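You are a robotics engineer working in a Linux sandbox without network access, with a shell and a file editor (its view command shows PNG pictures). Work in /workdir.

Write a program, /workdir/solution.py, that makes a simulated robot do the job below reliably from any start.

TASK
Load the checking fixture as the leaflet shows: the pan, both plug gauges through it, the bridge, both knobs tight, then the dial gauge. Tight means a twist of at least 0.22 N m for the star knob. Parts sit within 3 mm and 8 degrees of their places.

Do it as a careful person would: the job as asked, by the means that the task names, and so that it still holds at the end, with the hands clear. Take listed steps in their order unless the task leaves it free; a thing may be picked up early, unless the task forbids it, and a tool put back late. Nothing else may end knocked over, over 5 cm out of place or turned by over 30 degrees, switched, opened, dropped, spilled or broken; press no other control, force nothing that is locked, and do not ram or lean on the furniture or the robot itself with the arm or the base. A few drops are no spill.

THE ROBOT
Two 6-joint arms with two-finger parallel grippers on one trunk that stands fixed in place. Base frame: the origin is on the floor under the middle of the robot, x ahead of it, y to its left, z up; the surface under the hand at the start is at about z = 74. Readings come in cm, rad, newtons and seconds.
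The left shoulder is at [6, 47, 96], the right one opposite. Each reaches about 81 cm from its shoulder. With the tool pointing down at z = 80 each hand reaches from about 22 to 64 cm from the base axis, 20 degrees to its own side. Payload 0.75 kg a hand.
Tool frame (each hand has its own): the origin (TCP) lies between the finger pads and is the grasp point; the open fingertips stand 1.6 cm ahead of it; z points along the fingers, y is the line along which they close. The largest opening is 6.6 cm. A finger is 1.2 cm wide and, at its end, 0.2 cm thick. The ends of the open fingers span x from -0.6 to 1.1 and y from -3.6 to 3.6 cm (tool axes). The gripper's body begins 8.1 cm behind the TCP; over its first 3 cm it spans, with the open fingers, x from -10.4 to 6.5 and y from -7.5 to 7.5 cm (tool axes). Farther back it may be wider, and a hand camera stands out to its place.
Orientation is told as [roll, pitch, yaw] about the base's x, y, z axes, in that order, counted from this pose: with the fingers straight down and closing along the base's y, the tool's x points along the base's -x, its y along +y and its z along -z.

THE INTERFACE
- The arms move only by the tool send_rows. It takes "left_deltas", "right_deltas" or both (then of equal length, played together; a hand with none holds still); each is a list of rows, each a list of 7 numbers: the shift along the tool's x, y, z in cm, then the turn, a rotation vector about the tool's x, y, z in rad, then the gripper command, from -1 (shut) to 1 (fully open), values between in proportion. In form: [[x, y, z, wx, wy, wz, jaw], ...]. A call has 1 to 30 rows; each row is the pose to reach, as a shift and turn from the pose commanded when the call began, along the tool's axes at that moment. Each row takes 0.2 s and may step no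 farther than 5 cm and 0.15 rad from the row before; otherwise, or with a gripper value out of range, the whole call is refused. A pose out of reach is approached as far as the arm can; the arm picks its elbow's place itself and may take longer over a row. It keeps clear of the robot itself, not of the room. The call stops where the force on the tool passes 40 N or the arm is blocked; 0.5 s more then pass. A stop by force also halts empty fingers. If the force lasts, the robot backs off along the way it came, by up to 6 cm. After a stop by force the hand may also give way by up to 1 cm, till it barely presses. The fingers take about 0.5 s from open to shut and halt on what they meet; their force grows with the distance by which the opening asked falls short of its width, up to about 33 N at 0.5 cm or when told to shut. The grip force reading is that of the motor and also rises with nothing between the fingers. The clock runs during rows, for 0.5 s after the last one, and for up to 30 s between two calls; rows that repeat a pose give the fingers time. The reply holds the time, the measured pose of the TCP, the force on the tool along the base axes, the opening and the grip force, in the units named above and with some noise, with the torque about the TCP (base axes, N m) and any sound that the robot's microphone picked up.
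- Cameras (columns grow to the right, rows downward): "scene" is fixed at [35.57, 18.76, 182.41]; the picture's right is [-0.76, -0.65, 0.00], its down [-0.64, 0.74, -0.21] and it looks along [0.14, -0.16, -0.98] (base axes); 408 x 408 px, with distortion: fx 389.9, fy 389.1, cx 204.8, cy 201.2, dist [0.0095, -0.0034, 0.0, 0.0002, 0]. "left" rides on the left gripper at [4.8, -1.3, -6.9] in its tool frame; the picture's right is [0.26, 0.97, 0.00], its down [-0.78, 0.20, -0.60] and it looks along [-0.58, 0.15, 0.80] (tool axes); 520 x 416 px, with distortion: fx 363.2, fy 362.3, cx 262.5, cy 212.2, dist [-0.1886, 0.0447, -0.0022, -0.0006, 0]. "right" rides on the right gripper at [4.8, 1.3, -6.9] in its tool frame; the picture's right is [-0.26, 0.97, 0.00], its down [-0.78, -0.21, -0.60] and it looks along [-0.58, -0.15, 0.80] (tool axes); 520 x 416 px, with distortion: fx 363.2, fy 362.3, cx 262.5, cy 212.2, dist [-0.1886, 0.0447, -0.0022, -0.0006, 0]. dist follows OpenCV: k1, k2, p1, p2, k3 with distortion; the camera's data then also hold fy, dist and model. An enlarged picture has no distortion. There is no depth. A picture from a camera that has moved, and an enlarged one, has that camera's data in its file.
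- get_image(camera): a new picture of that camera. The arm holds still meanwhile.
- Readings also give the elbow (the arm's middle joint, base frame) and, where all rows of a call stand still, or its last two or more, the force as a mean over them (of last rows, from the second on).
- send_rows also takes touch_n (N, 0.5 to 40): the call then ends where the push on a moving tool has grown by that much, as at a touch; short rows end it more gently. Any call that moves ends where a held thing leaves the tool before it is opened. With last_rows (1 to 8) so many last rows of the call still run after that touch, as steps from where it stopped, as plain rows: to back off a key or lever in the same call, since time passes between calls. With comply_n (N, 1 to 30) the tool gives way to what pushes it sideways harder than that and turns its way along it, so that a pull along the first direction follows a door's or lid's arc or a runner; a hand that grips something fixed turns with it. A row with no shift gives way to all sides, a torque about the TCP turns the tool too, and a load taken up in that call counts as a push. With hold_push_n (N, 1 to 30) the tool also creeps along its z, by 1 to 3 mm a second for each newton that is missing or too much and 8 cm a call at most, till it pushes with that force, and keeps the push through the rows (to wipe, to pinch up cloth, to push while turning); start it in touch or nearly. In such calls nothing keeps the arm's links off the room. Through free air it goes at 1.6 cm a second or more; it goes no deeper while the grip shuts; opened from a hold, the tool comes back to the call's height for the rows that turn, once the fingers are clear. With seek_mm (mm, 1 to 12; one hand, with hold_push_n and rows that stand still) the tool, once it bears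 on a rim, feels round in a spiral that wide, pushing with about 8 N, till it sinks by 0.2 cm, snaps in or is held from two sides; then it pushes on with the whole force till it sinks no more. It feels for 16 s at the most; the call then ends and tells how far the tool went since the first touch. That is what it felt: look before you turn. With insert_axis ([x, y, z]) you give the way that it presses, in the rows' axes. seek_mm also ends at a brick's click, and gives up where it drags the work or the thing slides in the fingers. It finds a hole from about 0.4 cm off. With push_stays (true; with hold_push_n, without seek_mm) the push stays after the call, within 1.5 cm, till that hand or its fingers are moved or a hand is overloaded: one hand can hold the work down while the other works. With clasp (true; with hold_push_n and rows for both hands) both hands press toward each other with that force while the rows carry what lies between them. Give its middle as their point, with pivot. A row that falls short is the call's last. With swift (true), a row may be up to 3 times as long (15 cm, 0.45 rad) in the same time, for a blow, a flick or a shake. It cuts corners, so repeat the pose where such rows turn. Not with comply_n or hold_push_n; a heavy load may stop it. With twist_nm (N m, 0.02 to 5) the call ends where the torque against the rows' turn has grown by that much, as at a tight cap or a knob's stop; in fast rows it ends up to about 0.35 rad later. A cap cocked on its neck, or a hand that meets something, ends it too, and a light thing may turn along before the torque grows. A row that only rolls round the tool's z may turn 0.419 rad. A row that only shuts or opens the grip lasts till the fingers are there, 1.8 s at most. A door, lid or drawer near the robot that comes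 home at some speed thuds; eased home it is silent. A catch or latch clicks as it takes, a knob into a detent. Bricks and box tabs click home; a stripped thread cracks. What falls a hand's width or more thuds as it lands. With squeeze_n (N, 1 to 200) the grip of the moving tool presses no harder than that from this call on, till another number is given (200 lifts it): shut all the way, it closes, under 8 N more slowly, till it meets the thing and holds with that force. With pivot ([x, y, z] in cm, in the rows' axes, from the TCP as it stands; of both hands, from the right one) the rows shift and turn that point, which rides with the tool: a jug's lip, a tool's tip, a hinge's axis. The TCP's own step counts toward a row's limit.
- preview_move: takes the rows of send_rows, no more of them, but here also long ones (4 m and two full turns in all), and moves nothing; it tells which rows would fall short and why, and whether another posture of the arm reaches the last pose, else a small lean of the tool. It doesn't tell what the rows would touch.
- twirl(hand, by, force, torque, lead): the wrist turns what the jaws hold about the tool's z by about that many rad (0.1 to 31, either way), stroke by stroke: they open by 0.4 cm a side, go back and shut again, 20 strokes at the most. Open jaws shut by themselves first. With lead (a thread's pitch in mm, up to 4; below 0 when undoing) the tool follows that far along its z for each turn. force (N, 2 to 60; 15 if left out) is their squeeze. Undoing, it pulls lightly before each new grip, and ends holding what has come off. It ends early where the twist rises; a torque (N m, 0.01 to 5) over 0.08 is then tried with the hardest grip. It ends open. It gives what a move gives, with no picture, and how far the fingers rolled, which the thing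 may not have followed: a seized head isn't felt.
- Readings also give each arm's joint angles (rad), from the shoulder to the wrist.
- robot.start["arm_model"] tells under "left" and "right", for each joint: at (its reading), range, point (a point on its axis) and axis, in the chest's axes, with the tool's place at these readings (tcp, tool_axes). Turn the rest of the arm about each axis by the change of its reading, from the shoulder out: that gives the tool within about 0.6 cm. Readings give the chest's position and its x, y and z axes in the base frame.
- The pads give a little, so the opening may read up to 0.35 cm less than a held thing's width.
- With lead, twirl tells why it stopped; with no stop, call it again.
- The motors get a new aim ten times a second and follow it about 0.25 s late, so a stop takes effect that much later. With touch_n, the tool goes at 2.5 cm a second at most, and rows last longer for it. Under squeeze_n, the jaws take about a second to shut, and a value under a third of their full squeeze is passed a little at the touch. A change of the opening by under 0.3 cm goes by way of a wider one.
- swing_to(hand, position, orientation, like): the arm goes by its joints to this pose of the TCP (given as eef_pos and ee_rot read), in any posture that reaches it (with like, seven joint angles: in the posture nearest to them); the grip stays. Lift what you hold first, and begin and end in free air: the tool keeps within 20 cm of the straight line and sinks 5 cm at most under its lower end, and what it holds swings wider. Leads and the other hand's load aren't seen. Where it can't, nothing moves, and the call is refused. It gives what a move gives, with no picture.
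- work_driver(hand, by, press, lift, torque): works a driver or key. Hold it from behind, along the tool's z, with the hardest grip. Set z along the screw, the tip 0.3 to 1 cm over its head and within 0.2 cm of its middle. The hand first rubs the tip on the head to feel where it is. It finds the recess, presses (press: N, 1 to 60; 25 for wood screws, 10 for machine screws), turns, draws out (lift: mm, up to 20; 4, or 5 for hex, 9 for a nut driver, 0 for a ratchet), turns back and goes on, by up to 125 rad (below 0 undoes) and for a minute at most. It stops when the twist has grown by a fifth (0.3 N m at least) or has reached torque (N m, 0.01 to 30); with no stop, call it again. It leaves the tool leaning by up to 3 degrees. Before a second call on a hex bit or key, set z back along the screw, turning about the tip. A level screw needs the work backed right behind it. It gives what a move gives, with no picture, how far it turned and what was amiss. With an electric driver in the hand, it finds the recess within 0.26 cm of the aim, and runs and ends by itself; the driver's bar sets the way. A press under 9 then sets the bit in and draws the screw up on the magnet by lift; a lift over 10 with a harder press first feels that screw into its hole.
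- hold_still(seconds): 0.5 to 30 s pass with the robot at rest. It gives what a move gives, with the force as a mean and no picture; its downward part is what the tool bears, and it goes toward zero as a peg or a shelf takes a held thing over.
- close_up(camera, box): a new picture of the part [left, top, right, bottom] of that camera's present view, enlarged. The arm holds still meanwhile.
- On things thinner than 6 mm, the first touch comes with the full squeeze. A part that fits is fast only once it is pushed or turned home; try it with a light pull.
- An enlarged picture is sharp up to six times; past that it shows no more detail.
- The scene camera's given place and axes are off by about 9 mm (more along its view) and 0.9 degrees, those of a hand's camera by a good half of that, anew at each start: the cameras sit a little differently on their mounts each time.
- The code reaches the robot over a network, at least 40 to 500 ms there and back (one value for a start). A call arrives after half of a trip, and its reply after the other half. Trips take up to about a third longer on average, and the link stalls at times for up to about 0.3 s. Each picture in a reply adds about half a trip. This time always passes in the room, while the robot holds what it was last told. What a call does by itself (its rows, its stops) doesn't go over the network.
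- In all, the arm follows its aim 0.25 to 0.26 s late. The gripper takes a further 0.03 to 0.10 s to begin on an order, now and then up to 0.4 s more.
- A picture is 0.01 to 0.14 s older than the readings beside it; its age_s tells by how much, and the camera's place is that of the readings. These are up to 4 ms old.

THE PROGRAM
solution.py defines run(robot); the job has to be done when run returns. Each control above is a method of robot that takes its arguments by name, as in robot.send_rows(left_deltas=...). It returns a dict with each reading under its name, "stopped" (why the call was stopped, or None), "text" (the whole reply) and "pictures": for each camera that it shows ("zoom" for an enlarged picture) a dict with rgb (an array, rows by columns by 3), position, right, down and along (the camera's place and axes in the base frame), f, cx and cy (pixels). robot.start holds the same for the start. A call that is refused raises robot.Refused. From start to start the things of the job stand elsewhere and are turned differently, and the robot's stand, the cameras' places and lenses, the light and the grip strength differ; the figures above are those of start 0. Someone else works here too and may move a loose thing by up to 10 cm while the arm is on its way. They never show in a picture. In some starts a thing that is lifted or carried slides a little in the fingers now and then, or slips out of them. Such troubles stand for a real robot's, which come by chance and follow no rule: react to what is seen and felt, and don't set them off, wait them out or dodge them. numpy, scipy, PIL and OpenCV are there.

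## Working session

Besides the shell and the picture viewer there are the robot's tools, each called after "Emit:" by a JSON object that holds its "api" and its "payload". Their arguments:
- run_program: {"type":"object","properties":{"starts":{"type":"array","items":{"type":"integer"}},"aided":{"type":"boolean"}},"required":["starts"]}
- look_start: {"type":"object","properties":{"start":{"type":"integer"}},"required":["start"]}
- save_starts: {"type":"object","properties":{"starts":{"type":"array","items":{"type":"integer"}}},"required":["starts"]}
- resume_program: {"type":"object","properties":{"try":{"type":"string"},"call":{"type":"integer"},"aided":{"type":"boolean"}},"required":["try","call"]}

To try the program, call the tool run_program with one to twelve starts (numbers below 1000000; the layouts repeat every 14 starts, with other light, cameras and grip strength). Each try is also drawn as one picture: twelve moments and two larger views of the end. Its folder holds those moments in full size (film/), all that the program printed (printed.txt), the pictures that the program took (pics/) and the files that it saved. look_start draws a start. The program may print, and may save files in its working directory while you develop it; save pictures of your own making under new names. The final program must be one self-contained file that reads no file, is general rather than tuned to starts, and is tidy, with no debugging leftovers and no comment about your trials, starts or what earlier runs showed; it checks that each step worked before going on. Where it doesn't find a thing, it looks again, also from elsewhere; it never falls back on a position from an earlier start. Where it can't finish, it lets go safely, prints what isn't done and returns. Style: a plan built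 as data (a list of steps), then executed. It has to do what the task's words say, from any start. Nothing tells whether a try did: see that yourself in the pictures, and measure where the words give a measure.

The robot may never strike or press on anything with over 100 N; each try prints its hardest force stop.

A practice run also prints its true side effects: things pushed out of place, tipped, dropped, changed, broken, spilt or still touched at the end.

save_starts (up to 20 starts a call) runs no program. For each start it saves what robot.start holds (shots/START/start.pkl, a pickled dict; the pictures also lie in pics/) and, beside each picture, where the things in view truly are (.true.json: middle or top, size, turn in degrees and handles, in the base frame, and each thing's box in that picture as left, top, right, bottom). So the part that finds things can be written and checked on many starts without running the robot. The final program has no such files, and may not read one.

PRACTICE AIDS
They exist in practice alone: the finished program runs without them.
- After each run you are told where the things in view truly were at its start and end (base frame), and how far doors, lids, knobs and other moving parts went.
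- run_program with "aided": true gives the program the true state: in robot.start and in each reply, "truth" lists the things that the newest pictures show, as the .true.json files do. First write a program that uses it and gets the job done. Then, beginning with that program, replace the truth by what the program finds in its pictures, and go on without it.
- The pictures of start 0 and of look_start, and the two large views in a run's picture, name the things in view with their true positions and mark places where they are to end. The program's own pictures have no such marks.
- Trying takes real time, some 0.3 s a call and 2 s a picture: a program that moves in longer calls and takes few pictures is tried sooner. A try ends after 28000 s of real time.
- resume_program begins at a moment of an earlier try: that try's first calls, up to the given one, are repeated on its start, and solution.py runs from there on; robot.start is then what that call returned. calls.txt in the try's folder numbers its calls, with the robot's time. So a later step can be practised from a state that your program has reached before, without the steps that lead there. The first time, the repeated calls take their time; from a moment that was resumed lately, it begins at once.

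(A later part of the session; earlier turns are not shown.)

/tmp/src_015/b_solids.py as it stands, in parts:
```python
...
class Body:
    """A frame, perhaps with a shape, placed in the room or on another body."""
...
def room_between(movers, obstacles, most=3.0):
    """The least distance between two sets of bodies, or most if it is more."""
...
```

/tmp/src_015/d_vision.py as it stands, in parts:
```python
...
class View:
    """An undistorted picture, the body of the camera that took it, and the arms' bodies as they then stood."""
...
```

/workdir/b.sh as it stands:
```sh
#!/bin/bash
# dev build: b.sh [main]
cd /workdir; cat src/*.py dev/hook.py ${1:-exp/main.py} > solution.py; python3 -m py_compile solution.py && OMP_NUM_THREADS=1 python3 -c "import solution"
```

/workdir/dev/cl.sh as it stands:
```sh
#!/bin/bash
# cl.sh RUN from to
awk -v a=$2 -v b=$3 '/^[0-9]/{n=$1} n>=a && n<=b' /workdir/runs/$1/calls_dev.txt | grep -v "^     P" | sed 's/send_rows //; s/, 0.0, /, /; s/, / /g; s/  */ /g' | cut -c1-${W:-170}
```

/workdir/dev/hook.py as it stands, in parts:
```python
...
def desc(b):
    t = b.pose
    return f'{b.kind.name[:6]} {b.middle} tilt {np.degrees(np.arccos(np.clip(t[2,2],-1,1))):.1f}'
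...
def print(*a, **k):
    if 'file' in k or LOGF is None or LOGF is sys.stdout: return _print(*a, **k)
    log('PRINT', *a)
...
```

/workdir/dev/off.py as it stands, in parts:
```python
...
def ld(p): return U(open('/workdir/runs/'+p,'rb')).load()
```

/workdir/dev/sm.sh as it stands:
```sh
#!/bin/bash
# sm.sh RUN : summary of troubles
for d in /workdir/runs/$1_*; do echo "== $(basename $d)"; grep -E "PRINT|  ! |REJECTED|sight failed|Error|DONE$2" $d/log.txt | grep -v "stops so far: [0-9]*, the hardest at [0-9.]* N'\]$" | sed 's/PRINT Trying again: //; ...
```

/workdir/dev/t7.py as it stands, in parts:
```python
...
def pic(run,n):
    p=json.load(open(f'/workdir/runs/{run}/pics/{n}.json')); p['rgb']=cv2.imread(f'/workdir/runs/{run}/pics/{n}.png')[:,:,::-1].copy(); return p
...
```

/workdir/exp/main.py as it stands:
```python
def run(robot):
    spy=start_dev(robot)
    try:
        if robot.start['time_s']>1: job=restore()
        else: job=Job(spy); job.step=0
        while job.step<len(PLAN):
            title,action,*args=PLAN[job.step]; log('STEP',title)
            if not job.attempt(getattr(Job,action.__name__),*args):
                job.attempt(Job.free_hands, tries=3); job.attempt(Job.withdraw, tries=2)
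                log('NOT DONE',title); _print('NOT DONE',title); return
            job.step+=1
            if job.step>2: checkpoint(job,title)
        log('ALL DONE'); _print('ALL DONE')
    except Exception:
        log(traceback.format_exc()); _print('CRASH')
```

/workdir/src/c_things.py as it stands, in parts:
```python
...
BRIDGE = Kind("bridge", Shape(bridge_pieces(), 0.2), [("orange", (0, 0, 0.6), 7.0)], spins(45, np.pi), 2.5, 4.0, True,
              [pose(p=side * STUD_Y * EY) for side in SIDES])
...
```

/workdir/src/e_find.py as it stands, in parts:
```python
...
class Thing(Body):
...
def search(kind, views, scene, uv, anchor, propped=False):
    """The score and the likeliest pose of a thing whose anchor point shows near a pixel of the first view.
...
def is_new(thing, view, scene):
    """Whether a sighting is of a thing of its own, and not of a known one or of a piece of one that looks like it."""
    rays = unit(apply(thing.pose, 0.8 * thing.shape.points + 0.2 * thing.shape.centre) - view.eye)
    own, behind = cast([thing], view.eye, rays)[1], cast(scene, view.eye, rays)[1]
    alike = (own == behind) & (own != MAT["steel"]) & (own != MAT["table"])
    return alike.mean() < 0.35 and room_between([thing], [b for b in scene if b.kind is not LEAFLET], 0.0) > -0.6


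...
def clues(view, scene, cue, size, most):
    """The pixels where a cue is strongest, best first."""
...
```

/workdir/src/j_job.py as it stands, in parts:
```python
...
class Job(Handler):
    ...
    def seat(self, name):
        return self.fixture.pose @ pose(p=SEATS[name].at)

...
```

```bash
cd /workdir && cut -c1-220 runs/026_start221/log.txt | head -60
```

```text
[487 752s] STEP put the right knob on its stud
[488 753s] route star k 0.0 r@0(53,-31) lean0 a0 o1.8 c0.0
[489 757s]   ! send_rows stopped in row 13 (right hand): the held thing left the tool; the commanded pose is now the measured one []
[489 757s] PRINT Trying again: the right arm was stopped on its way
[490 758s] route star k 0.0 r@s0(53,-31) lean2 a0 o1.8 c0.0 > r@0(53,-31) lean0 a0 o1.8 c0.0
[498 768s] fail inspect star k [ 57.15 -38.13  74.91] tilt 8.6 0.0703387592206863
[498 768s] PRINT Trying again: the star knob isn't where it was
[507 768s] find star knob NONE
[510 784s] find star knob star k [ 24.76 -35.59  75.03] tilt 178.4
[510 784s] route star k 4.8 r@s130(25,-37) lean37 a130 o1.8 c1.7 > r@85(51,-71) lean45 a130 o1.8 c0.6 > r@85(50,-72) lean55 a30 o1.8 c0.5 > r@0(53,-32) lean30 a30 o1.8 c0.2
[516 796s] inspect right star k [ 24.83 -35.58  74.91] tilt 178.9 moved [ 0.07  0.01 -0.13] low -0.11 score 0.51
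[516 796s] route star k 4.8 r@s21(25,-35) lean35 a140 o1.8 c1.5 > r@85(51,-71) lean55 a140 o1.8 c0.9 > r@85(50,-72) lean55 a30 o1.8 c0.5 > r@0(53,-32) lean30 a30 o1.8 c0.2
[523 811s] settle 1 [-0.32  0.6   0.61]
[528 815s] gauge S star k [ 24.93 -35.42  79.62] tilt 177.1 score 0.59 change [-0.11 -0.05 -0.06]mm [ 7.47  2.86 -8.8 ]deg
[528 815s] picked star knob width 3.25 of 3.3
[528 815s] route star k 4.6 r@115(51,-71) lean51 a147 o1.8 c0.1 > r@115(52,-70) lean57 a40 o1.8 c0.8 > r@0(53,-32) lean40 a40 o1.8 c0.5
[532 824s] gauge S star k [ 50.87 -70.88  79.07] tilt 95.5 score 0.50 change [ 0.04  0.05 -0.02]mm [-0.44 -1.38 -0.18]deg
[532 824s] route star k 4.6 r@115(51,-71) lean49 a146 o1.8 c0.1 > r@115(52,-70) lean57 a40 o1.8 c0.8 > r@0(53,-32) lean40 a40 o1.8 c0.5
[535 829s] trim 1 calls; miss [-1.07  0.87  0.3 ] [-0.15  0.63  0.61] above 0.62
[539 833s] press 4 calls; above 0.07 off [ 0.5  -1.04  0.67] [-0.7   0.13  0.04] F [-3.1, 2.7, 5.1]
[542 838s] route star k 1.3 r@s0(52,-70) lean58 a40 o1.8 c0.9 > r@0(53,-32) lean40 a40 o1.8 c0.5
[548 850s] fail inspect star k [ 50.25 -73.42  74.91] tilt 74.4 0.11657771852528687
[548 850s] PRINT Trying again: the star knob isn't where it was
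[557 850s] find star knob NONE
[567 866s] find star knob NONE
[576 866s] find star knob NONE
[585 866s] find star knob NONE
[591 866s] find star knob NONE
[600 866s] find star knob NONE
[604 866s] find star knob NONE
[613 866s] find star knob NONE
[617 866s] find star knob NONE
[621 866s] find star knob NONE
[622 866s] find star knob NONE
[623 866s] find star knob NONE
[634 932s] find star knob NONE
[645 946s] find star knob NONE
[649 961s] find star knob NONE
[660 965s] find star knob NONE
[668 976s] find star knob NONE
[678 985s] find star knob NONE
[684 995s] find star knob star k [ 49.76 -74.39  75.31] tilt 42.3
[684 995s] route star k 0.1 r@s0(49,-75) lean32 a10 o1.8 c0.1 > r@0(53,-31) lean10 a10 o1.8 c0.0
[690 1013s] inspect right star k [ 49.96 -74.1   75.29] tilt 44.2 moved [ 0.2   0.29 -0.02] low -0.01 score 0.51
[690 1013s] route star k 0.1 r@s0(50,-75) lean34 a10 o1.8 c0.1 > r@0(53,-31) lean10 a10 o1.8 c0.0
[697 1026s] settle 1 [ 0.45 -0.54  1.46]
[702 1031s] gauge S star k [ 49.87 -74.01  79.57] tilt 45.0 score 0.77 change [-0.34  0.07  0.17]mm [-0.82  0.25 -0.93]deg
[702 1031s] picked star knob width 3.23 of 3.3
[702 1031s] route star k 0.0 r@0(52,-31) lean11 a11 o1.8 c0.0
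[710 1044s] gauge W star k [ 52.44 -31.24  86.06] tilt 5.9 score 0.60 change [ 0.23 -0.15  6.23]mm [-0.01 -4.03 -5.2 ]deg
[710 1044s] route star k 0.0 r@0(52,-31) lean7 a7 o1.8 c0.0
[716 1051s] gauge W star k [ 52.43 -31.41  84.42] tilt 1.1 score 0.58 change [-0.36 -0.24 -0.09]mm [ 0.01 -0.06 -0.35]deg
[717 1053s] trim 1 calls; miss [-0.48  0.13 -0.05] [ 0.41 -0.44  0.13] above 0.87
[725 1061s] press 8 calls; above 0.09 off [0.42 0.08 0.86] [ 0.14 -0.39  0.18] F [-4.1, 0.0, 6.2]
[731 1065s] located star k [ 52.45 -31.32  82.88] tilt 0.3 in fixture [  0.01 -10.58   7.89] moved [-0.02  0.   -0.08] score 0.61
[731 1065s] sits right knob True [0.14 0.17 0.07]
[732 1067s] CHECKPOINT put the right knob on its stud
[732 1067s] STEP tighten the right knob
[732 1067s] stroke right 300 [0. 0. 1.] lean [0. 0. 0.]
[737 1084s] settle 2 [0.26 1.09 1.6 ]
```

```bash
cd /workdir && ls runs/025_start219/dbg | grep -E "ck_|gauge_grip" | tr '\n' ' '; grep -n -E "^\[2[5-9]|^\[3[0-1]" runs/025_start219/log.txt | cut -c1-220 | head -40; ls runs/025_start217/dbg | grep -E "ck_" | tr '\n' ' '; head -40 runs/025_start217/log.txt | cut -c1-200
```

```text
0079_check_unmoved.pkl 0087_gauge_grip.pkl 0095_gauge_grip.pkl 0100_gauge_grip.pkl 0146_check_unmoved.pkl 0154_gauge_grip.pkl 0161_gauge_grip.pkl 0166_gauge_grip.pkl 0209_check_unmoved.pkl 0219_gauge_grip.pkl 0226_gauge_grip.pkl 0232_gauge_grip.pkl 0267_check_unmoved.pkl 0275_gauge_grip.pkl 0284_gauge_grip.pkl 0290_gauge_grip.pkl ck_0068.pkl ck_0069.pkl ck_0136.pkl ck_0198.pkl ck_0256.pkl 73:[255 392s] located square [54.82 -4.34 78.39] tilt 0.1 in fixture [ 2.77 -4.5   2.19] moved [ 0.01 -0.12 -0.06] score 0.55
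74:[255 392s] sits square plug True [-0.26 -0.04  0.14]
75:[256 393s] CHECKPOINT put the square plug gauge through the pan
76:[256 393s] STEP lay the bridge over the studs
77:[256 393s] route bridge 0.6 l@s0(62,38) lean36 a36 o1.8 c0.2 > l@0(52,1) lean36 a36 o1.8 c0.4
78:[262 405s] inspect left bridge [61.69 37.54 74.6 ] tilt 0.0 moved [-0.01  0.09  0.01] low 0.01 score 0.54
79:[262 405s] route bridge 0.6 l@s0(62,38) lean36 a36 o1.8 c0.2 > l@0(52,1) lean36 a36 o1.8 c0.4
80:[270 416s] settle 1 [ 0.9  -0.65  1.06]
81:[275 421s] gauge S bridge [61.44 37.56 78.37] tilt 0.5 score 0.68 change [ 0.37 -0.1   0.79]mm [-0.45  0.19  0.06]deg
82:[275 421s] picked bridge width 2.57 of 2.6
83:[275 421s] route bridge 0.2 l@0(52,1) lean36 a36 o1.8 c0.2
84:[284 443s] gauge W bridge [52.12  0.09 88.48] tilt 1.9 score 0.49 change [-4.37 -0.53  4.5 ]mm [-0.82 -0.03 -0.97]deg
85:[284 443s] route bridge 0.2 l@0(52,1) lean36 a36 o1.8 c0.2
86:[290 449s] gauge W bridge [51.8   0.2  84.13] tilt 0.6 score 0.46 change [ 0.36 -0.13  0.22]mm [0.34 0.08 0.15]deg
87:[291 451s] trim 1 calls; miss [-0.59 -0.13  0.07] [-0.22 -0.58  0.14] above 1.22
88:[295 456s]   ! send_rows stopped in row 2 (left hand): the held thing left the tool; the commanded pose is now the measured one []
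89:[295 456s] press 4 calls; above 2.58 off [-0.05 -2.34 25.83] [-0.28 -1.2  -0.1 ] F [5.5, -4.5, 0.9]
90:[297 458s] PRINT Trying again: the bridge has slipped out
91:[301 459s] find bridge NONE
92:[308 478s] find bridge NONE
93:[311 478s] find bridge NONE
94:[314 478s] find bridge NONE
95:[315 478s] find bridge NONE
96:[318 478s] find bridge NONE
97:[319 478s] find bridge NONE
0104_check_unmoved.pkl 0139_check_unmoved.pkl 0159_check_unmoved.pkl ck_0084.pkl [0 0s] STEP find the fixture
[9 12s] find leaflet leafle [82.21 -8.11 87.3 ] tilt 0.0
[10 12s] find rack rack [ 52.47 -30.42  76.8 ] tilt 0.0
[11 12s] find bridge bridge [55.01 13.75 74.59] tilt 0.0
[15 12s] find pan pan [45.84 26.53 75.4 ] tilt 0.0
[17 12s] find round plug gauge round  [38.83 -4.92 76.21] tilt 0.8
[18 12s] find square plug gauge square [ 61.73 -17.02  76.2 ] tilt 0.4
[20 12s] find star knob star k [ 44.55 -18.03  75.02] tilt 1.9
[28 12s] find star knob NONE
[36 12s] find dial gauge dial g [ 41.73 -33.2   76.11] tilt 90.3
[36 12s] STEP calibrate the left arm
[59 100s] calibrated left base [-1.05 -0.72  0.02] [ 0.02  0.02 -0.85] off [ 0.06  0.2  -0.26 -1.95 -0.23  0.2 ] mount [-0.09  0.77 -0.49] [ 0.39 -0.08 -0.11] chi [1.0, 0.0, 1.0, 1.0, -1.0, 1.0, -1.0,
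[59 100s] STEP calibrate the right arm
[83 161s] calibrated right base [-0.86 -0.69 -0.02] [ 0.02  0.08 -0.21] off [ 0.    0.01 -0.23 -0.08 -0.66  0.67] mount [-0.28  0.06 -0.05] [-0.44 -0.29 -0.05] chi [3.0, 2.0, 1.0, 1.0, -1.0, 3.0, -1.0
[84 163s] CHECKPOINT calibrate the right arm
[84 163s] STEP get all parts within reach
[86 163s] find star knob star k [ 39.88 -37.89  75.03] tilt 178.5
[86 163s] route pan 3.0 l@s0(40,28) lean40 a40 o1.8 c1.2 > l@0(47,1) lean40 a40 o1.8 c1.8
[86 163s] route round  0.8 l@s0(39,-5) lean21 a20 o1.8 c0.3 > l@0(49,3) lean20 a20 o1.2 c0.5
[86 163s] route square 1.3 r@s0(62,-17) lean20 a20 o1.8 c0.0 > r@0(54,-6) lean20 a20 o1.2 c1.2
[86 163s] route bridge inf 
[86 163s] route star k 1.3 r@s0(45,-18) lean2 a0 o1.8 c0.0 > r@1(29,0) lean0 a0 o1.8 c0.0 > l@1(29,-0) lean10 a10 o1.8 c0.0 > l@0(52,9) lean10 a10 o1.8 c0.0
[86 163s] route star k 5.4 r@s143(40,-39) lean49 a120 o1.8 c1.7 > r@5(29,-0) lean35 a120 o1.8 c0.9 > l@5(29,1) lean55 a30 o1.8 c0.8 > l@0(52,9) lean30 a30 o1.8 c0.3
[86 163s] route star k 4.9 r@s143(40,-39) lean49 a120 o1.8 c1.7 > r@85(55,-52) lean35 a120 o1.8 c0.6 > r@85(54,-53) lean55 a30 o1.8 c0.6 > r@0(52,-13) lean30 a30 o1.8 c0.3
[86 163s] route dial g 1.1 r@s0(40,-36) lean51 a40 o1.8 c0.6 > r@0(51,-3) lean40 a40 o1.8 c0.4
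[86 163s] route pan 4.1 l@s0(41,25) lean0 a0 o1.8 c0.0 > l@7(50,38) lean0 a0 o1.8 c0.1 > l@7(50,41) lean32 a32 o1.8 c0.8 > l@0(47,1) lean32 a32 o1.8 c2.0
[86 163s] route bridge inf 
[86 163s] route bridge inf 
[94 199s] inspect left bridge [54.95 13.76 74.59] tilt 0.0 moved [-0.05  0.    0.  ] low 0.00 score 0.55
[94 199s] route bridge inf 
[94 199s] route pan 4.1 l@s0(41,25) lean0 a0 o1.8 c0.0 > l@7(50,38) lean0 a0 o1.8 c0.1 > l@7(50,41) lean32 a32 o1.8 c0.8 > l@0(47,1) lean32 a32 o1.8 c2.0
[94 199s] route pan 4.1 l@s0(41,25) lean0 a0 o1.8 c0.0 > l@7(50,38) lean0 a0 o1.8 c0.1 > l@7(50,41) lean32 a32 o1.8 c0.8 > l@0(47,1) lean32 a32 o1.8 c2.0
[100 210s] inspect left pan [45.82 26.49 75.4 ] tilt 0.0 moved [-0.02 -0.03 -0.  ] low -0.00 score 0.60
[100 210s] route pan 4.1 l@s0(41,25) lean0 a0 o1.8 c0.0 > l@7(50,38) lean0 a0 o1.8 c0.1 > l@7(50,41) lean32 a32 o1.8 c0.8 > l@0(47,1) lean32 a32 o1.8 c2.0
[108 226s] settle 2 [ 0.86 -0.44  0.64]
[113 231s] gauge S pan [45.7 26.6 79.3] tilt 0.5 score 0.52 change [0.17 0.14 0.11]mm [ 1.2   0.34 -0.02]deg
[113 231s] picked pan width 0.16 of 0.2
[113 231s] route pan 4.0 l@9(50,38) lean1 a1 o1.8 c0.0 > l@9(50,41) lean32 a32 o1.8 c0.8 > l@0(47,1) lean32 a32 o1.8 c2.0
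[117 236s] gauge S pan [54.58 38.05 79.38] tilt 0.3 score 0.58 change [-0.01  0.03 -0.04]mm [ 0.11  0.04 -0.1 ]deg
[117 236s] route pan 4.0 l@11(50,38) lean1 a1 o1.8 c0.0 > l@11(50,41) lean32 a32 o1.8 c0.8 > l@0(47,1) lean32 a32 o1.8 c2.0
```

```bash
cd /workdir && echo /workdir/runs/025_start219/dbg/0290_gauge_grip.pkl > dev/resume.txt; ./b.sh
```

```text
(no output)
```

Emit:
{"api": "resume_program", "payload": {"try": "025_start219", "call": 290, "aided": true}}

```text
start 219: the program ran to its end; ended at 1543 s after 637 calls; force stops 0; side effects: none; picture: runs/027_start219/film.png
truly, at the start (base frame, cm): cover pan middle [42.8, 24.4, 75.4], turned 73.0 degrees; round plug gauge middle [35.7, 2.1, 76.2], turned -125.0 degrees; square plug gauge middle [65.8, -29.8, 76.2], turned 75.0 degrees; clamp bridge middle [61.9, 36.3, 74.6], turned -86.0 degrees; dial gauge middle [38.2, -6.9, 77.0], turned -109.0 degrees; star knob middle [64.5, 9.9, 75.0], turned -102.0 degrees; star knob middle [46.9, -40.4, 75.2], turned -73.0 degrees
truly, at the end (base frame, cm): cover pan middle [52.0, -1.1, 78.6], turned -90.0 degrees; round plug gauge middle [49.2, 3.5, 78.4], turned -20.0 degrees; square plug gauge middle [54.8, -5.5, 78.4], turned 90.0 degrees; clamp bridge middle [52.0, -1.0, 80.6], turned -90.0 degrees; dial gauge middle [52.0, -0.9, 80.4], turned 77.0 degrees; star knob middle [52.0, 9.6, 82.2], turned -117.0 degrees; star knob middle [52.0, -11.6, 82.2], turned 55.0 degrees
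ALL DONE
```

```bash
cd /workdir && cut -c1-220 runs/027_start219/log.txt | head -30; dev/sm.sh 027; cat dev/off.py dev/t7.py
```

```text
[290 450s] STEP lay the bridge over the studs
[291 451s] route bridge 0.2 l@0(52,1) lean36 a36 o1.8 c0.2
[296 454s] gauge W bridge [52.01  0.18 87.51] tilt 1.1 score 0.49 change [ 0.25 -0.11  0.16]mm [ 0.    0.01 -0.08]deg
[296 454s] route bridge 0.2 l@0(52,1) lean36 a36 o1.8 c0.2
[297 456s]   ! send_rows stopped in row 5 (left hand): the held thing left the tool; the commanded pose is now the measured one []
[297 456s] PRINT Trying again: the left arm was stopped on its way
[298 457s] route bridge 0.5 r@s0(52,-1) lean30 a30 o1.8 c0.2 > r@0(52,-1) lean30 a30 o1.8 c0.3
[307 478s] inspect right bridge [55.    0.13 80.98] tilt 3.0 moved [ 2.99 -0.02  0.4 ] low 5.75 score 0.54
[307 478s] route bridge 1.2 r@s0(55,-1) lean33 a36 o1.8 c0.9 > r@0(52,-1) lean36 a36 o1.8 c0.3
[327 507s] settle 13 [-1.12 -0.31 -1.71]
[332 512s] gauge S bridge [54.66 -0.1  84.56] tilt 3.2 score 0.46 change [0.44 0.05 0.11]mm [-0.57  0.12  0.44]deg
[332 512s] picked bridge width 2.59 of 2.6
[332 512s] route bridge 0.2 r@0(52,-1) lean37 a37 o1.8 c0.2
[339 522s] gauge W bridge [51.82  0.07 89.05] tilt 1.8 score 0.50 change [-0.28  0.01 -0.34]mm [-0.32  0.03 -0.27]deg
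[339 522s] route bridge 0.2 r@0(52,-1) lean37 a37 o1.8 c0.2
[345 528s] gauge W bridge [52.07  0.22 84.47] tilt 0.1 score 0.54 change [-0.02  0.14  0.13]mm [-0.09  0.02 -0.1 ]deg
[346 530s] trim 1 calls; miss [-0.43  0.4   0.31] [-0.22  0.63 -0.08] above 1.43
[360 544s] press 14 calls; above 0.00 off [0.43 0.6  0.01] [-0.22  0.87 -0.19] F [-1.5, -3.1, 5.3]
[366 548s] located bridge [52.06  0.18 80.59] tilt 0.3 in fixture [0.04 0.03 5.99] moved [-0.02 -0.02 -0.03] score 0.31
[366 548s] sits bridge True [0.38 0.29 0.06]
[367 550s] CHECKPOINT lay the bridge over the studs
[367 550s] STEP put the left knob on its stud
[367 550s] route star k 1.2 r@s0(47,-40) lean6 a40 o1.8 c0.4 > r@0(52,10) lean40 a40 o1.8 c0.8
[367 550s] route star k 0.8 l@s0(64,11) lean29 a30 o1.8 c0.5 > l@0(52,11) lean30 a30 o1.8 c0.3
[367 550s] route star k 0.8 l@s0(64,11) lean29 a30 o1.8 c0.5 > l@0(52,11) lean30 a30 o1.8 c0.3
[374 569s] inspect left star k [64.4  11.13 74.99] tilt 0.6 moved [-0.01  0.02 -0.02] low -0.01 score 0.48
[374 569s] route star k 0.8 l@s0(64,11) lean29 a30 o1.8 c0.5 > l@0(52,11) lean30 a30 o1.8 c0.3
[385 593s] settle 4 [-1.21  0.45  0.79]
[390 597s] gauge S star k [64.38 11.15 78.92] tilt 0.3 score 0.70 change [-0.66  0.06  1.41]mm [-0.09 -1.04  0.59]deg
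[390 597s] picked star knob width 3.24 of 3.3
== 027_start219
[297 456s]   ! send_rows stopped in row 5 (left hand): the held thing left the tool
[297 456s] the left arm was stopped on its way
[512 806s]   ! send_rows stopped in row 17 (right hand): the held thing left the tool
[512 806s] the right arm was stopped on its way
[794 1320s] the left knob still turns
[927 1543s] ALL DONE
import sys; sys.path.insert(0,'/workdir/dev')
from util import *

for f in sorted(glob.glob('/workdir/src/*.py'))+['/workdir/dev/hook.py']: exec(compile(open(f).read(),f,'exec'))
_src=open('/workdir/dev/shapefit.py').read()
exec(_src[_src.index('from scipy.spatial import cKD'):].replace('def overlay','def overlay2'))
class _S: n=0; t=0
SPY=_S(); LOGF=sys.stdout
def ld(p): return U(open('/workdir/runs/'+p,'rb')).load()
from off import *
import json
def pic(run,n):
    p=json.load(open(f'/workdir/runs/{run}/pics/{n}.json')); p['rgb']=cv2.imread(f'/workdir/runs/{run}/pics/{n}.png')[:,:,::-1].copy(); return p
if __name__=='__main__':
  for d in sorted(glob.glob('/workdir/runs/015_*')):
    run=os.path.basename(d); ns=[os.path.basename(f)[:-4] for f in sorted(glob.glob(d+'/pics/*zoom.png'))]
    s=pic(run,'000_scene'); tint=tint_of(s); p=pic(run,ns[1]); t0=time.time()
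    v=View(p['rgb'],p['f'],(p['cx']-.5,p['cy']-.5),Body(parent=Body(None,camera_pose(s))),tint)
    sc,t=search(FIXTURE,[v],[],v.size/2,(0,0,2)); rs=[register(v,t@k,3.0) for k in spins(2)]
    b=max(rs,key=lambda r:r[0]); r2=register(v,b[1].pose,1e-3)
    print(run,round(sc,2),[round(r[0],2) for r in rs],tw(b[1].pose),'|',round(r2[0],2),tw(inv(v.camera.pose)@r2[2]),round(time.time()-t0,1))
```

```bash
cd /workdir && grep -n -B8 -A12 "still turns" runs/027_start219/log.txt | cut -c1-420; cat > dev/t15.py <<'E'
from t7 import *
run='025_start219'
c,_,_=ld(run+'/dbg/ck_0256.pkl')
br=[t for t in c.things if t.kind is BRIDGE][0]; c.things.remove(br)
def view(n):
    p=pic(run,f'{n}_zoom'); return View(p['rgb'],p['f'],(p['cx']-.5,p['cy']-.5),Body(parent=c.overhead),c.lenses['scene']['tint'])
for n in (306,315):
    v=view(n)
    for propped in (False,True):
        t0=time.time()
        uv=clues(v,c.things,'orange',7.0,1)[0]
        sc,t=search(BRIDGE,[v],c.things,uv.astype(float),(0,0,.6),propped)
        th=Thing(BRIDGE,t); print(n,propped,round(sc,2),desc(th),is_new(th,v,c.things),room_between([th],c.things,0.0),round(time.time()-t0,1))
print(c.seat('bridge')[:3,3])
E
cd dev; OMP_NUM_THREADS=1 python3 t15.py
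```

```text
106-[734 1227s] STEP tighten the left knob
107-[734 1227s] stroke left 300 [0. 0. 1.] lean [3. 3. 3.]
108-[740 1246s] settle 2 [-0.17  0.09  1.96]
109-[747 1263s] settle 1 [-1.01  1.43 -3.99]
110-[766 1286s] settle 13 [-0.45  1.02  2.18]
111-[785 1307s] settle 13 [ 2.03 -1.55 13.55]
112-[787 1310s] turned (np.float64(-0.05367321360262603), False)  109:-33T 21:-20T 25:-33T
113-[794 1320s] way_left left knob -0.024812444702223546 reckoned -2.886579864025407e-15
114:[794 1320s] PRINT Trying again: the left knob still turns
115-[794 1320s] stroke left 300 [0. 0. 1.] lean [3. 3. 3.]
116-[799 1331s] settle 3 [ 0.76 -1.   -1.19]
117-[806 1338s] settle 1 [-0.46 -1.51  2.1 ]
118-[811 1344s] turned (np.float64(-0.0031808489653415775), True)  5:-15T 4:-24T
119-[818 1353s] way_left left knob -0.03489228956488266 reckoned -2.886579864025407e-15
120-[819 1356s] CHECKPOINT tighten the left knob
121-[819 1356s] STEP stand the dial gauge in the bridge
122-[819 1356s] route dial g 4.0 r@s50(38,-5) lean31 a140 o1.8 c1.3 > r@94(57,-51) lean55 a140 o1.8 c0.5 > r@94(57,-53) lean55 a30 o1.8 c0.3 > r@0(52,-1) lean30 a30 o1.8 c0.2
123-[825 1369s] inspect right dial g [38.22 -5.86 76.95] tilt 179.9 moved [ 0.04  0.02 -0.07] low -0.06 score 0.76
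124-[825 1369s] route dial g 4.0 r@s5(38,-5) lean30 a140 o1.8 c1.3 > r@94(57,-51) lean55 a140 o1.8 c0.5 > r@94(57,-53) lean55 a30 o1.8 c0.3 > r@0(52,-1) lean30 a30 o1.8 c0.2
125-[835 1389s] settle 4 [-1.33  0.14 -3.78]
126-[840 1394s] gauge S dial g [38.03 -5.81 81.5 ] tilt 179.3 score 0.72 change [ 0.39  0.07 -1.4 ]mm [-0.34 -0.22 -1.57]deg
306 False 0.44 bridge [61.7  37.47 74.59] tilt 0.0 True 0.0 0.4
306 True 0.42 bridge [61.69 37.44 74.62] tilt 0.7 True 0.0 0.8
315 False 0.38 bridge [63.05 39.11 74.59] tilt 0.0 True 0.0 0.6
315 True 0.31 bridge [61.8  36.3  77.89] tilt 14.5 True 0.0 0.9
[52.02  0.15 79.98]
```

```bash
cd /workdir && ls runs/025_start219/pics | grep zoom.png | tr '\n' ' ' | cut -c1-1500; echo; W=200 dev/cl.sh 027_start219 741 787
```

```text
007_zoom.png 008_zoom.png 009_zoom.png 010_zoom.png 011_zoom.png 012_zoom.png 013_zoom.png 014_zoom.png 016_zoom.png 017_zoom.png 018_zoom.png 019_zoom.png 020_zoom.png 022_zoom.png 023_zoom.png 024_zoom.png 025_zoom.png 029_zoom.png 033_zoom.png 037_zoom.png 043_zoom.png 047_zoom.png 053_zoom.png 057_zoom.png 061_zoom.png 065_zoom.png 069_zoom.png 076_zoom.png 080_zoom.png 084_zoom.png 087_zoom.png 093_zoom.png 097_zoom.png 1000_zoom.png 1001_zoom.png 1002_zoom.png 1003_zoom.png 1004_zoom.png 1005_zoom.png 1006_zoom.png 1010_zoom.png 1011_zoom.png 1012_zoom.png 1015_zoom.png 1016_zoom.png 1017_zoom.png 1020_zoom.png 1023_zoom.png 1026_zoom.png 1027_zoom.png 1028_zoom.png 102_zoom.png 1031_zoom.png 1034_zoom.png 1037_zoom.png 1040_zoom.png 1043_zoom.png 1044_zoom.png 1045_zoom.png 1046_zoom.png 1049_zoom.png 1050_zoom.png 1051_zoom.png 1052_zoom.png 1053_zoom.png 1054_zoom.png 1055_zoom.png 1056_zoom.png 1057_zoom.png 1058_zoom.png 1059_zoom.png 1060_zoom.png 1061_zoom.png 1062_zoom.png 1063_zoom.png 1064_zoom.png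 1065_zoom.png 1066_zoom.png 1067_zoom.png 1068_zoom.png 1069_zoom.png 1073_zoom.png 1074_zoom.png 1075_zoom.png 1078_zoom.png 1079_zoom.png 1080_zoom.png 1083_zoom.png 1086_zoom.png 1089_zoom.png 1090_zoom.png 1091_zoom.png 1094_zoom.png 1097_zoom.png 1100_zoom.png 1103_zoom.png 1106_zoom.png 1107_zoom.png 1108_zoom.png 1109_zoom.png 110_zoom.png 1112_zoom.png 1113_zoom.png 1114_zoom.png 1115_zoom.png 1116_zoom.png 1117_zoom.png 1118_zoom.png 1119_zoom.png 111_zoom.

741 1247.5 left n2 p[51.77 9.03 84.0] F[-10.1 9.1 -0.2] T[-0.28 0.09 -0.03] w3.21 g26.9 q[0.688 0.96 0.759 0.012 1.332 2.538]
742 1256.9 left n29 p[51.76 9.06 83.96] F[-10.7 8.0 0.7] T[0.05 -0.22 -0.31] w3.21 g27.1 q[0.686 0.967 0.747 0.017 1.344 0.635]
743 1257.9 left n2 p[51.76 9.05 83.96] F[-9.4 7.6 -0.2] T[0.04 -0.25 -0.21] w3.2 g26.8 q[0.686 0.967 0.747 0.017 1.346 0.646]
 moved [0. 0. 0. 0. 0. 0.] miss [ 0.01 0.01 -0.04 0. 0.07 0.62] lag [ 0.09 1.64 -0.18 -0.07 0.13 0.74]
744 1259.0 left n2 p[51.86 9.04 83.76] F[9.1 -6.6 0.2] T[0.06 0.17 0.0] w5.6 g0.0 q[0.686 0.969 0.749 0.016 1.335 0.661]
745 1259.8 swing_to left n0 p[51.8 9.09 83.64] F[4.2 -2.5 0.8] T[-0.04 0.05 0.02] w5.6 g0.0 q[0.686 0.969 0.754 0.016 1.333 0.654]
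746 1261.6 left n6 p[51.75 9.14 83.46] F[9.4 -8.5 0.9] T[0.17 0.11 0.01] w5.6 g0.0 q[0.684 0.969 0.759 0.019 1.328 2.524]
747 1262.7 left n2 p[51.74 9.18 83.39] F[6.3 -5.7 0.7] T[-0.03 0.08 0.04] w5.6 g0.1 q[0.684 0.969 0.761 0.021 1.33 2.517]
 moved [0. 0. 0. 0. 0. 0.] miss [-0.05 0.02 0.07 0.09 0.05 -0.39] lag [ 0.04 1.66 -0.1 0.02 0.16 0.23]
748 1263.8 left n2 p[51.76 9.21 83.39] F[-3.2 3.0 -0.1] T[-0.21 -0.15 0.03] w3.29 g27.0 q[0.684 0.969 0.763 0.019 1.328 2.517]
749 1266.1 left n29 p[51.85 9.42 83.37] F[2.3 -0.9 0.2] T[-0.16 -0.08 -0.2] w3.21 g27.3 q[0.681 0.965 0.77 0.021 1.326 2.152]
750 1267.1 left n2 p[51.85 9.42 83.37] F[2.3 -1.4 0.4] T[-0.09 -0.01 -0.13] w3.21 g26.9 q[0.681 0.965 0.77 0.019 1.326 2.159]
 moved [0. 0. 0. 0. 0. 0.] miss [ 0.04 0. -0. -0.12 0.01 0.39] lag [ 0.08 1.65 -0.12 -0.11 0.16 0.69]
751 1268.2 left n2 p[51.76 9.42 83.38] F[-4.3 4.6 -0.5] T[-0.04 -0.16 -0.01] w5.62 g0.1 q[0.681 0.965 0.77 0.023 1.328 2.162]
752 1269.0 swing_to left n0 p[51.76 9.41 83.39] F[1.4 -1.5 0.2] T[-0.1 -0.02 0.01] w5.62 g0.0 q[0.681 0.965 0.768 0.023 1.328 2.159]
753 1270.0 left n2 p[51.7 9.37 83.39] F[-0.5 -0.4 -0.3] T[0.01 -0.09 -0.04] w5.62 g0.1 q[0.681 0.965 0.77 0.026 1.33 2.524]
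754 1270.9 left n2 p[51.72 9.18 83.39] F[-6.6 4.8 -1.0] T[0.04 -0.02 0.02] w5.62 g0.0 q[0.681 0.965 0.77 0.035 1.321 2.515]
 urged [ 0. 0.02 0. 0.44 -0.89 0.01] went [-0.03 0. 0.04 0.49 -0.47 -0.49] lag [ 0.05 1.64 -0.08 -0.09 0.69 0.09]
755 1273.7 left n11 p[51.72 9.11 83.49] F[7.3 -7.2 1.9] T[0.1 0.13 0.04] w5.62 g0.0 q[0.681 0.963 0.771 0.037 1.321 2.51]
 moved [ 0. -0.79 0. 0.02 0.05 0.48] miss [ 0.01 0.68 0.02 0.1 -0.09 -0.76] lag [ 0.09 1.4 -0.1 -0.08 0.24 0.12]
756 1274.9 left n2 p[51.59 9.21 83.24] F[-0.4 0.2 -1.8] T[-0.08 -0.09 0.05] w5.62 g0.0 q[0.681 0.962 0.78 0.037 1.318 2.505]
 moved [0. 0. 0. 0. 0. 0.] miss [ 0.01 -0.03 0.53 0.01 -0.17 -0.32] lag [ 0.09 1.89 0.43 -0.04 -0.04 0.02]
757 1277.7 left n11 p[51.95 8.97 84.33] F[3.9 -3.1 2.0] T[0.08 0.15 0.0] w5.62 g0.1 q[0.681 0.946 0.778 0.035 1.307 2.52]
 moved [ 0. -0.93 0. -0.15 -0.24 1.1 ] miss [ 0. -0.04 -0.09 0.02 -0.33 -0.22] lag [ 0.09 1.19 0.23 -0.07 -0.21 -0.14]
758 1278.6 left n2 p[51.84 9.06 84.43] F[-14.0 10.9 -0.2] T[-0.1 -0.12 -0.03] w5.62 g0.0 q[0.679 0.946 0.775 0.035 1.319 2.52]
 urged [ 0. 0.43 0. -0.03 0.29 0.22] went [-0.03 -0.02 -0.19 0.05 0.67 0. ] lag [ 0.06 0.76 0.05 0.04 0.23 -0.22]
759 1279.6 left n2 p[51.87 9.05 84.34] F[-2.6 1.0 1.2] T[0.11 0.1 0.02] w5.62 g0.0 q[0.679 0.949 0.77 0.035 1.321 2.52]
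 urged [ 0. 0.65 0. 0. -0.17 0.17] went [-0.01 0.22 -0.26 0. 0.11 -0.02] lag [ 0.08 0.78 -0.02 -0.03 0.14 -0.19]
760 1280.6 left n2 p[51.83 9.09 84.34] F[-9.5 8.6 0.0] T[-0.07 -0.13 0.02] w5.62 g0.0 q[0.679 0.948 0.771 0.035 1.323 2.52]
 urged [ 0. 0.31 0. 0.02 -0.06 0.18] went [-0. -0.04 0.06 -0.02 0.11 0.03] lag [ 0.09 0.85 0.31 -0.08 0.03 -0.16]
761 1281.5 left n2 p[51.89 9.06 84.33] F[2.1 -3.1 2.2] T[0.14 0.1 0.01] w5.62 g0.1 q[0.679 0.949 0.77 0.035 1.321 2.52]
 urged [ 0. 0.46 0. 0.05 -0.23 0.14] went [-0.01 0.05 -0.07 0. -0.11 -0. ] lag [ 0.08 0.8 0.18 -0.08 -0.03 -0.15]
762 1282.5 left n2 p[51.89 9.06 84.31] F[-0.7 -0.2 2.2] T[0.13 0.13 -0.01] w5.62 g0.0 q[0.679 0.949 0.77 0.035 1.321 2.52]
 urged [ 0. 0.59 0. 0.09 -0.06 0.13] went [-0. 0.01 0. 0.02 -0.02 -0. ] lag [ 0.09 0.63 0.25 -0.1 -0.11 -0.13]
763 1283.5 left n2 p[51.82 9.14 84.13] F[-14.3 10.3 -0.5] T[-0.09 -0.15 0.0] w5.62 g0.1 q[0.679 0.955 0.764 0.035 1.33 2.52]
 urged [ 0. 0.73 0. 0.08 -0.04 0.12] went [-0.01 0.34 -0.34 -0.01 0.53 -0.01] lag [ 0.08 0.82 -0.1 -0.13 0.43 -0.13]
764 1284.5 left n2 p[51.89 9.06 84.24] F[3.9 -3.0 1.9] T[0.19 0.12 0.0] w5.62 g0.1 q[0.677 0.956 0.757 0.038 1.332 2.519]
 urged [ 0. 0.2 0. 0.13 -0.31 0.11] went [-0.05 0.09 -0.38 0.2 0.1 -0.05] lag [ 0.03 1.1 -0.14 0.03 0.27 -0.17]
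765 1285.4 left n2 p[51.88 9.06 84.21] F[4.4 -3.2 2.1] T[0.11 -0.02 -0.02] w5.62 g0.2 q[0.677 0.958 0.757 0.04 1.332 2.519]
 urged [ 0. 0.4 0. 0.09 -0.04 0.08] went [-0.02 0.05 -0.02 0.09 0.01 -0.01] lag [ 0.07 0.86 0.22 -0.03 -0.1 -0.1 ]
766 1286.4 left n2 p[51.8 9.17 84.03] F[10.1 -8.5 1.1] T[0.03 0.13 0.02] w5.62 g0.1 q[0.677 0.958 0.764 0.04 1.33 2.52]
 moved [0. 0. 0. 0. 0. 0.] miss [-0.03 -0.03 0.4 -0.01 -0.08 0.05] lag [ 0.06 1.85 0.65 -0.05 -0.23 0.04]
767 1287.6 left n2 p[51.81 9.19 84.0] F[13.6 -12.0 1.6] T[0.17 0.27 0.01] w3.28 g26.8 q[0.677 0.956 0.768 0.04 1.326 2.519]
768 1290.4 left n29 p[51.83 9.21 84.03] F[-2.4 2.3 0.6] T[-0.12 -0.16 -0.32] w3.2 g26.8 q[0.675 0.958 0.761 0.044 1.333 2.086]
769 1291.4 left n2 p[51.83 9.21 84.03] F[-1.6 2.3 1.0] T[-0.05 -0.04 -0.19] w3.2 g27.4 q[0.675 0.958 0.761 0.044 1.335 2.094]
 moved [0. 0. 0. 0. 0. 0.] miss [ 0. 0.01 -0.03 -0. 0.08 0.44] lag [ 0.07 1.86 0.53 -0.05 -0.13 0.48]
770 1292.5 left n2 p[51.8 9.22 84.04] F[-4.4 3.7 -0.2] T[-0.06 -0.19 0.0] w5.6 g0.0 q[0.675 0.958 0.761 0.044 1.337 2.107]
771 1293.3 swing_to left n0 p[51.78 9.29 84.05] F[-2.8 3.4 -2.3] T[-0.13 -0.09 0.0] w5.6 g0.0 q[0.675 0.958 0.761 0.044 1.339 2.107]
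772 1294.5 left n3 p[51.85 9.19 84.1] F[7.4 -6.3 -0.4] T[0.08 0.14 -0.02] w5.6 g0.0 q[0.675 0.958 0.759 0.044 1.335 2.525]
773 1295.5 left n2 p[51.87 9.04 84.29] F[-12.1 9.6 -0.5] T[-0.09 -0.14 -0.01] w5.6 g0.2 q[0.675 0.956 0.756 0.051 1.333 2.508]
 urged [ 0. 0.18 0. 0.26 -0.32 -0.53] went [-0.01 -0.1 -0.15 0.36 -0.08 -1.01] lag [ 0.06 0.91 0.39 0.06 0.09 -0.1 ]
774 1296.4 left n2 p[51.89 9.03 84.34] F[-8.8 6.5 0.4] T[0.03 -0.05 0.01] w5.6 g0.0 q[0.675 0.958 0.754 0.051 1.335 2.508]
 urged [ 0. 0.43 0. -0.07 -0.06 0.47] went [-0. 0.04 -0.16 -0. 0.11 0. ] lag [ 0.07 0.81 0.38 0.03 0.03 -0.08]
775 1297.4 left n2 p[51.96 8.97 84.26] F[6.2 -4.2 2.8] T[0.14 0.14 0.01] w5.6 g0.0 q[0.675 0.958 0.754 0.051 1.328 2.508]
 urged [ 0. 0.59 0. -0.06 -0.02 0.47] went [ 0. 0.06 0.05 -0. -0.38 0. ] lag [ 0.07 0.66 0.59 0.01 -0.51 -0.08]
776 1298.4 left n2 p[51.96 9.0 84.23] F[1.1 -2.0 1.6] T[-0.06 -0.09 0.0] w5.6 g0.0 q[0.674 0.958 0.756 0.051 1.328 2.508]
 urged [ 0. 0.25 0. -0.07 0.3 0.47] went [-0.03 -0.02 0.09 0.01 -0.03 0.02] lag [ 0.04 0.92 0.63 0.04 -0.47 -0.07]
777 1299.3 left n2 p[51.96 9.01 84.18] F[6.5 -5.1 2.2] T[0.09 0.06 -0.01] w5.6 g0.1 q[0.674 0.96 0.756 0.051 1.328 2.506]
 urged [0. 0.38 0. 0.01 0.24 0.4 ] went [-0.01 0.07 -0.02 0.01 0.01 -0.09] lag [ 0.06 0.88 0.52 -0.04 -0.38 -0.1 ]
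778 1300.3 left n2 p[51.92 9.08 84.19] F[-9.2 6.0 -0.9] T[-0.08 -0.17 -0.01] w5.6 g0.1 q[0.674 0.958 0.757 0.051 1.332 2.506]
 urged [0. 0.21 0. 0.03 0.24 0.47] went [-0.02 -0.06 0.06 -0. 0.2 -0.01] lag [ 0.05 0.93 0.6 -0.08 -0.19 -0.09]
779 1301.3 left n2 p[51.93 9.08 84.2] F[-9.0 6.1 0.5] T[-0.09 -0.16 0.05] w5.6 g0.0 q[0.674 0.958 0.757 0.051 1.332 2.506]
 urged [ 0. 0.37 0. 0.11 -0.01 0.43] went [-0. -0.01 -0.01 -0. -0. -0. ] lag [ 0.07 0.82 0.53 -0.15 -0.14 -0.05]
780 1302.2 left n2 p[51.94 9.06 84.41] F[-7.6 5.7 0.3] T[0.05 -0.08 0.02] w5.6 g0.1 q[0.674 0.96 0.745 0.051 1.342 2.506]
 urged [0. 0.52 0. 0.12 0. 0.43] went [-0. 0.12 -0.65 0.02 0.61 0.01] lag [ 0.07 0.8 -0.11 -0.14 0.46 -0.04]
781 1303.2 left n2 p[51.93 9.07 84.2] F[5.6 -4.8 1.7] T[0.18 0.1 0.02] w5.6 g0.0 q[0.674 0.962 0.75 0.051 1.337 2.506]
 urged [0. 0.78 0. 0.1 0.03 0.44] went [ 0. 0.08 0.26 -0.02 -0.29 -0. ] lag [ 0.07 0.49 0.8 -0.16 -0.47 -0.06]
782 1304.2 left n2 p[51.92 9.07 84.56] F[-12.6 11.2 -0.5] T[-0.09 -0.19 0.02] w5.6 g0.1 q[0.674 0.96 0.742 0.051 1.347 2.506]
 urged [0. 0.23 0. 0.1 0.04 0.44] went [-0. -0.13 -0.44 0.02 0.6 0.01] lag [ 0.07 0.84 0.1 -0.12 0.42 -0.05]
783 1305.1 left n2 p[51.93 9.07 84.58] F[-12.8 10.0 -1.0] T[-0.06 -0.17 0.01] w5.6 g0.1 q[0.674 0.96 0.742 0.051 1.349 2.506]
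 urged [ 0. 0.58 0. 0.08 -0.09 0.45] went [-0.01 -0. -0.04 -0. 0.07 -0. ] lag [ 0.06 0.61 0.5 -0.13 0.01 -0.06]
784 1306.1 left n2 p[51.94 9.06 84.59] F[-11.2 9.2 -0.2] T[-0.02 -0.13 0.01] w5.6 g0.0 q[0.674 0.96 0.74 0.051 1.349 2.506]
 urged [ 0. 0.74 0. 0.1 -0.11 0.44] went [ 0.01 0.03 -0.08 -0.02 0.01 0. ] lag [ 0.08 0.49 0.46 -0.17 -0.02 -0.05]
785 1307.2 left n2 p[52.04 8.94 85.17] F[3.7 -2.8 0.4] T[0.07 0.13 -0.02] w5.6 g0.1 q[0.674 0.96 0.721 0.052 1.363 2.503]
 moved [0. 0. 0. 0. 0. 0.] miss [ 0.01 -0.01 -1.08 0.06 0.82 -0.19] lag [ 0.08 1.86 -0.54 0.02 0.67 0.2 ]
786 1308.5 left n2 p[52.14 8.98 84.93] F[11.9 -9.2 2.9] T[0.12 0.16 -0.02] w0.0 g21.0 q[0.674 0.96 0.73 0.051 1.351 2.503]
787 1309.9 left n2 p[51.93 8.8 84.91] F[-1.2 0.2 -0.7] T[-0.08 -0.13 0.02] w5.56 g0.0 q[0.677 0.956 0.737 0.052 1.349 2.503]
```

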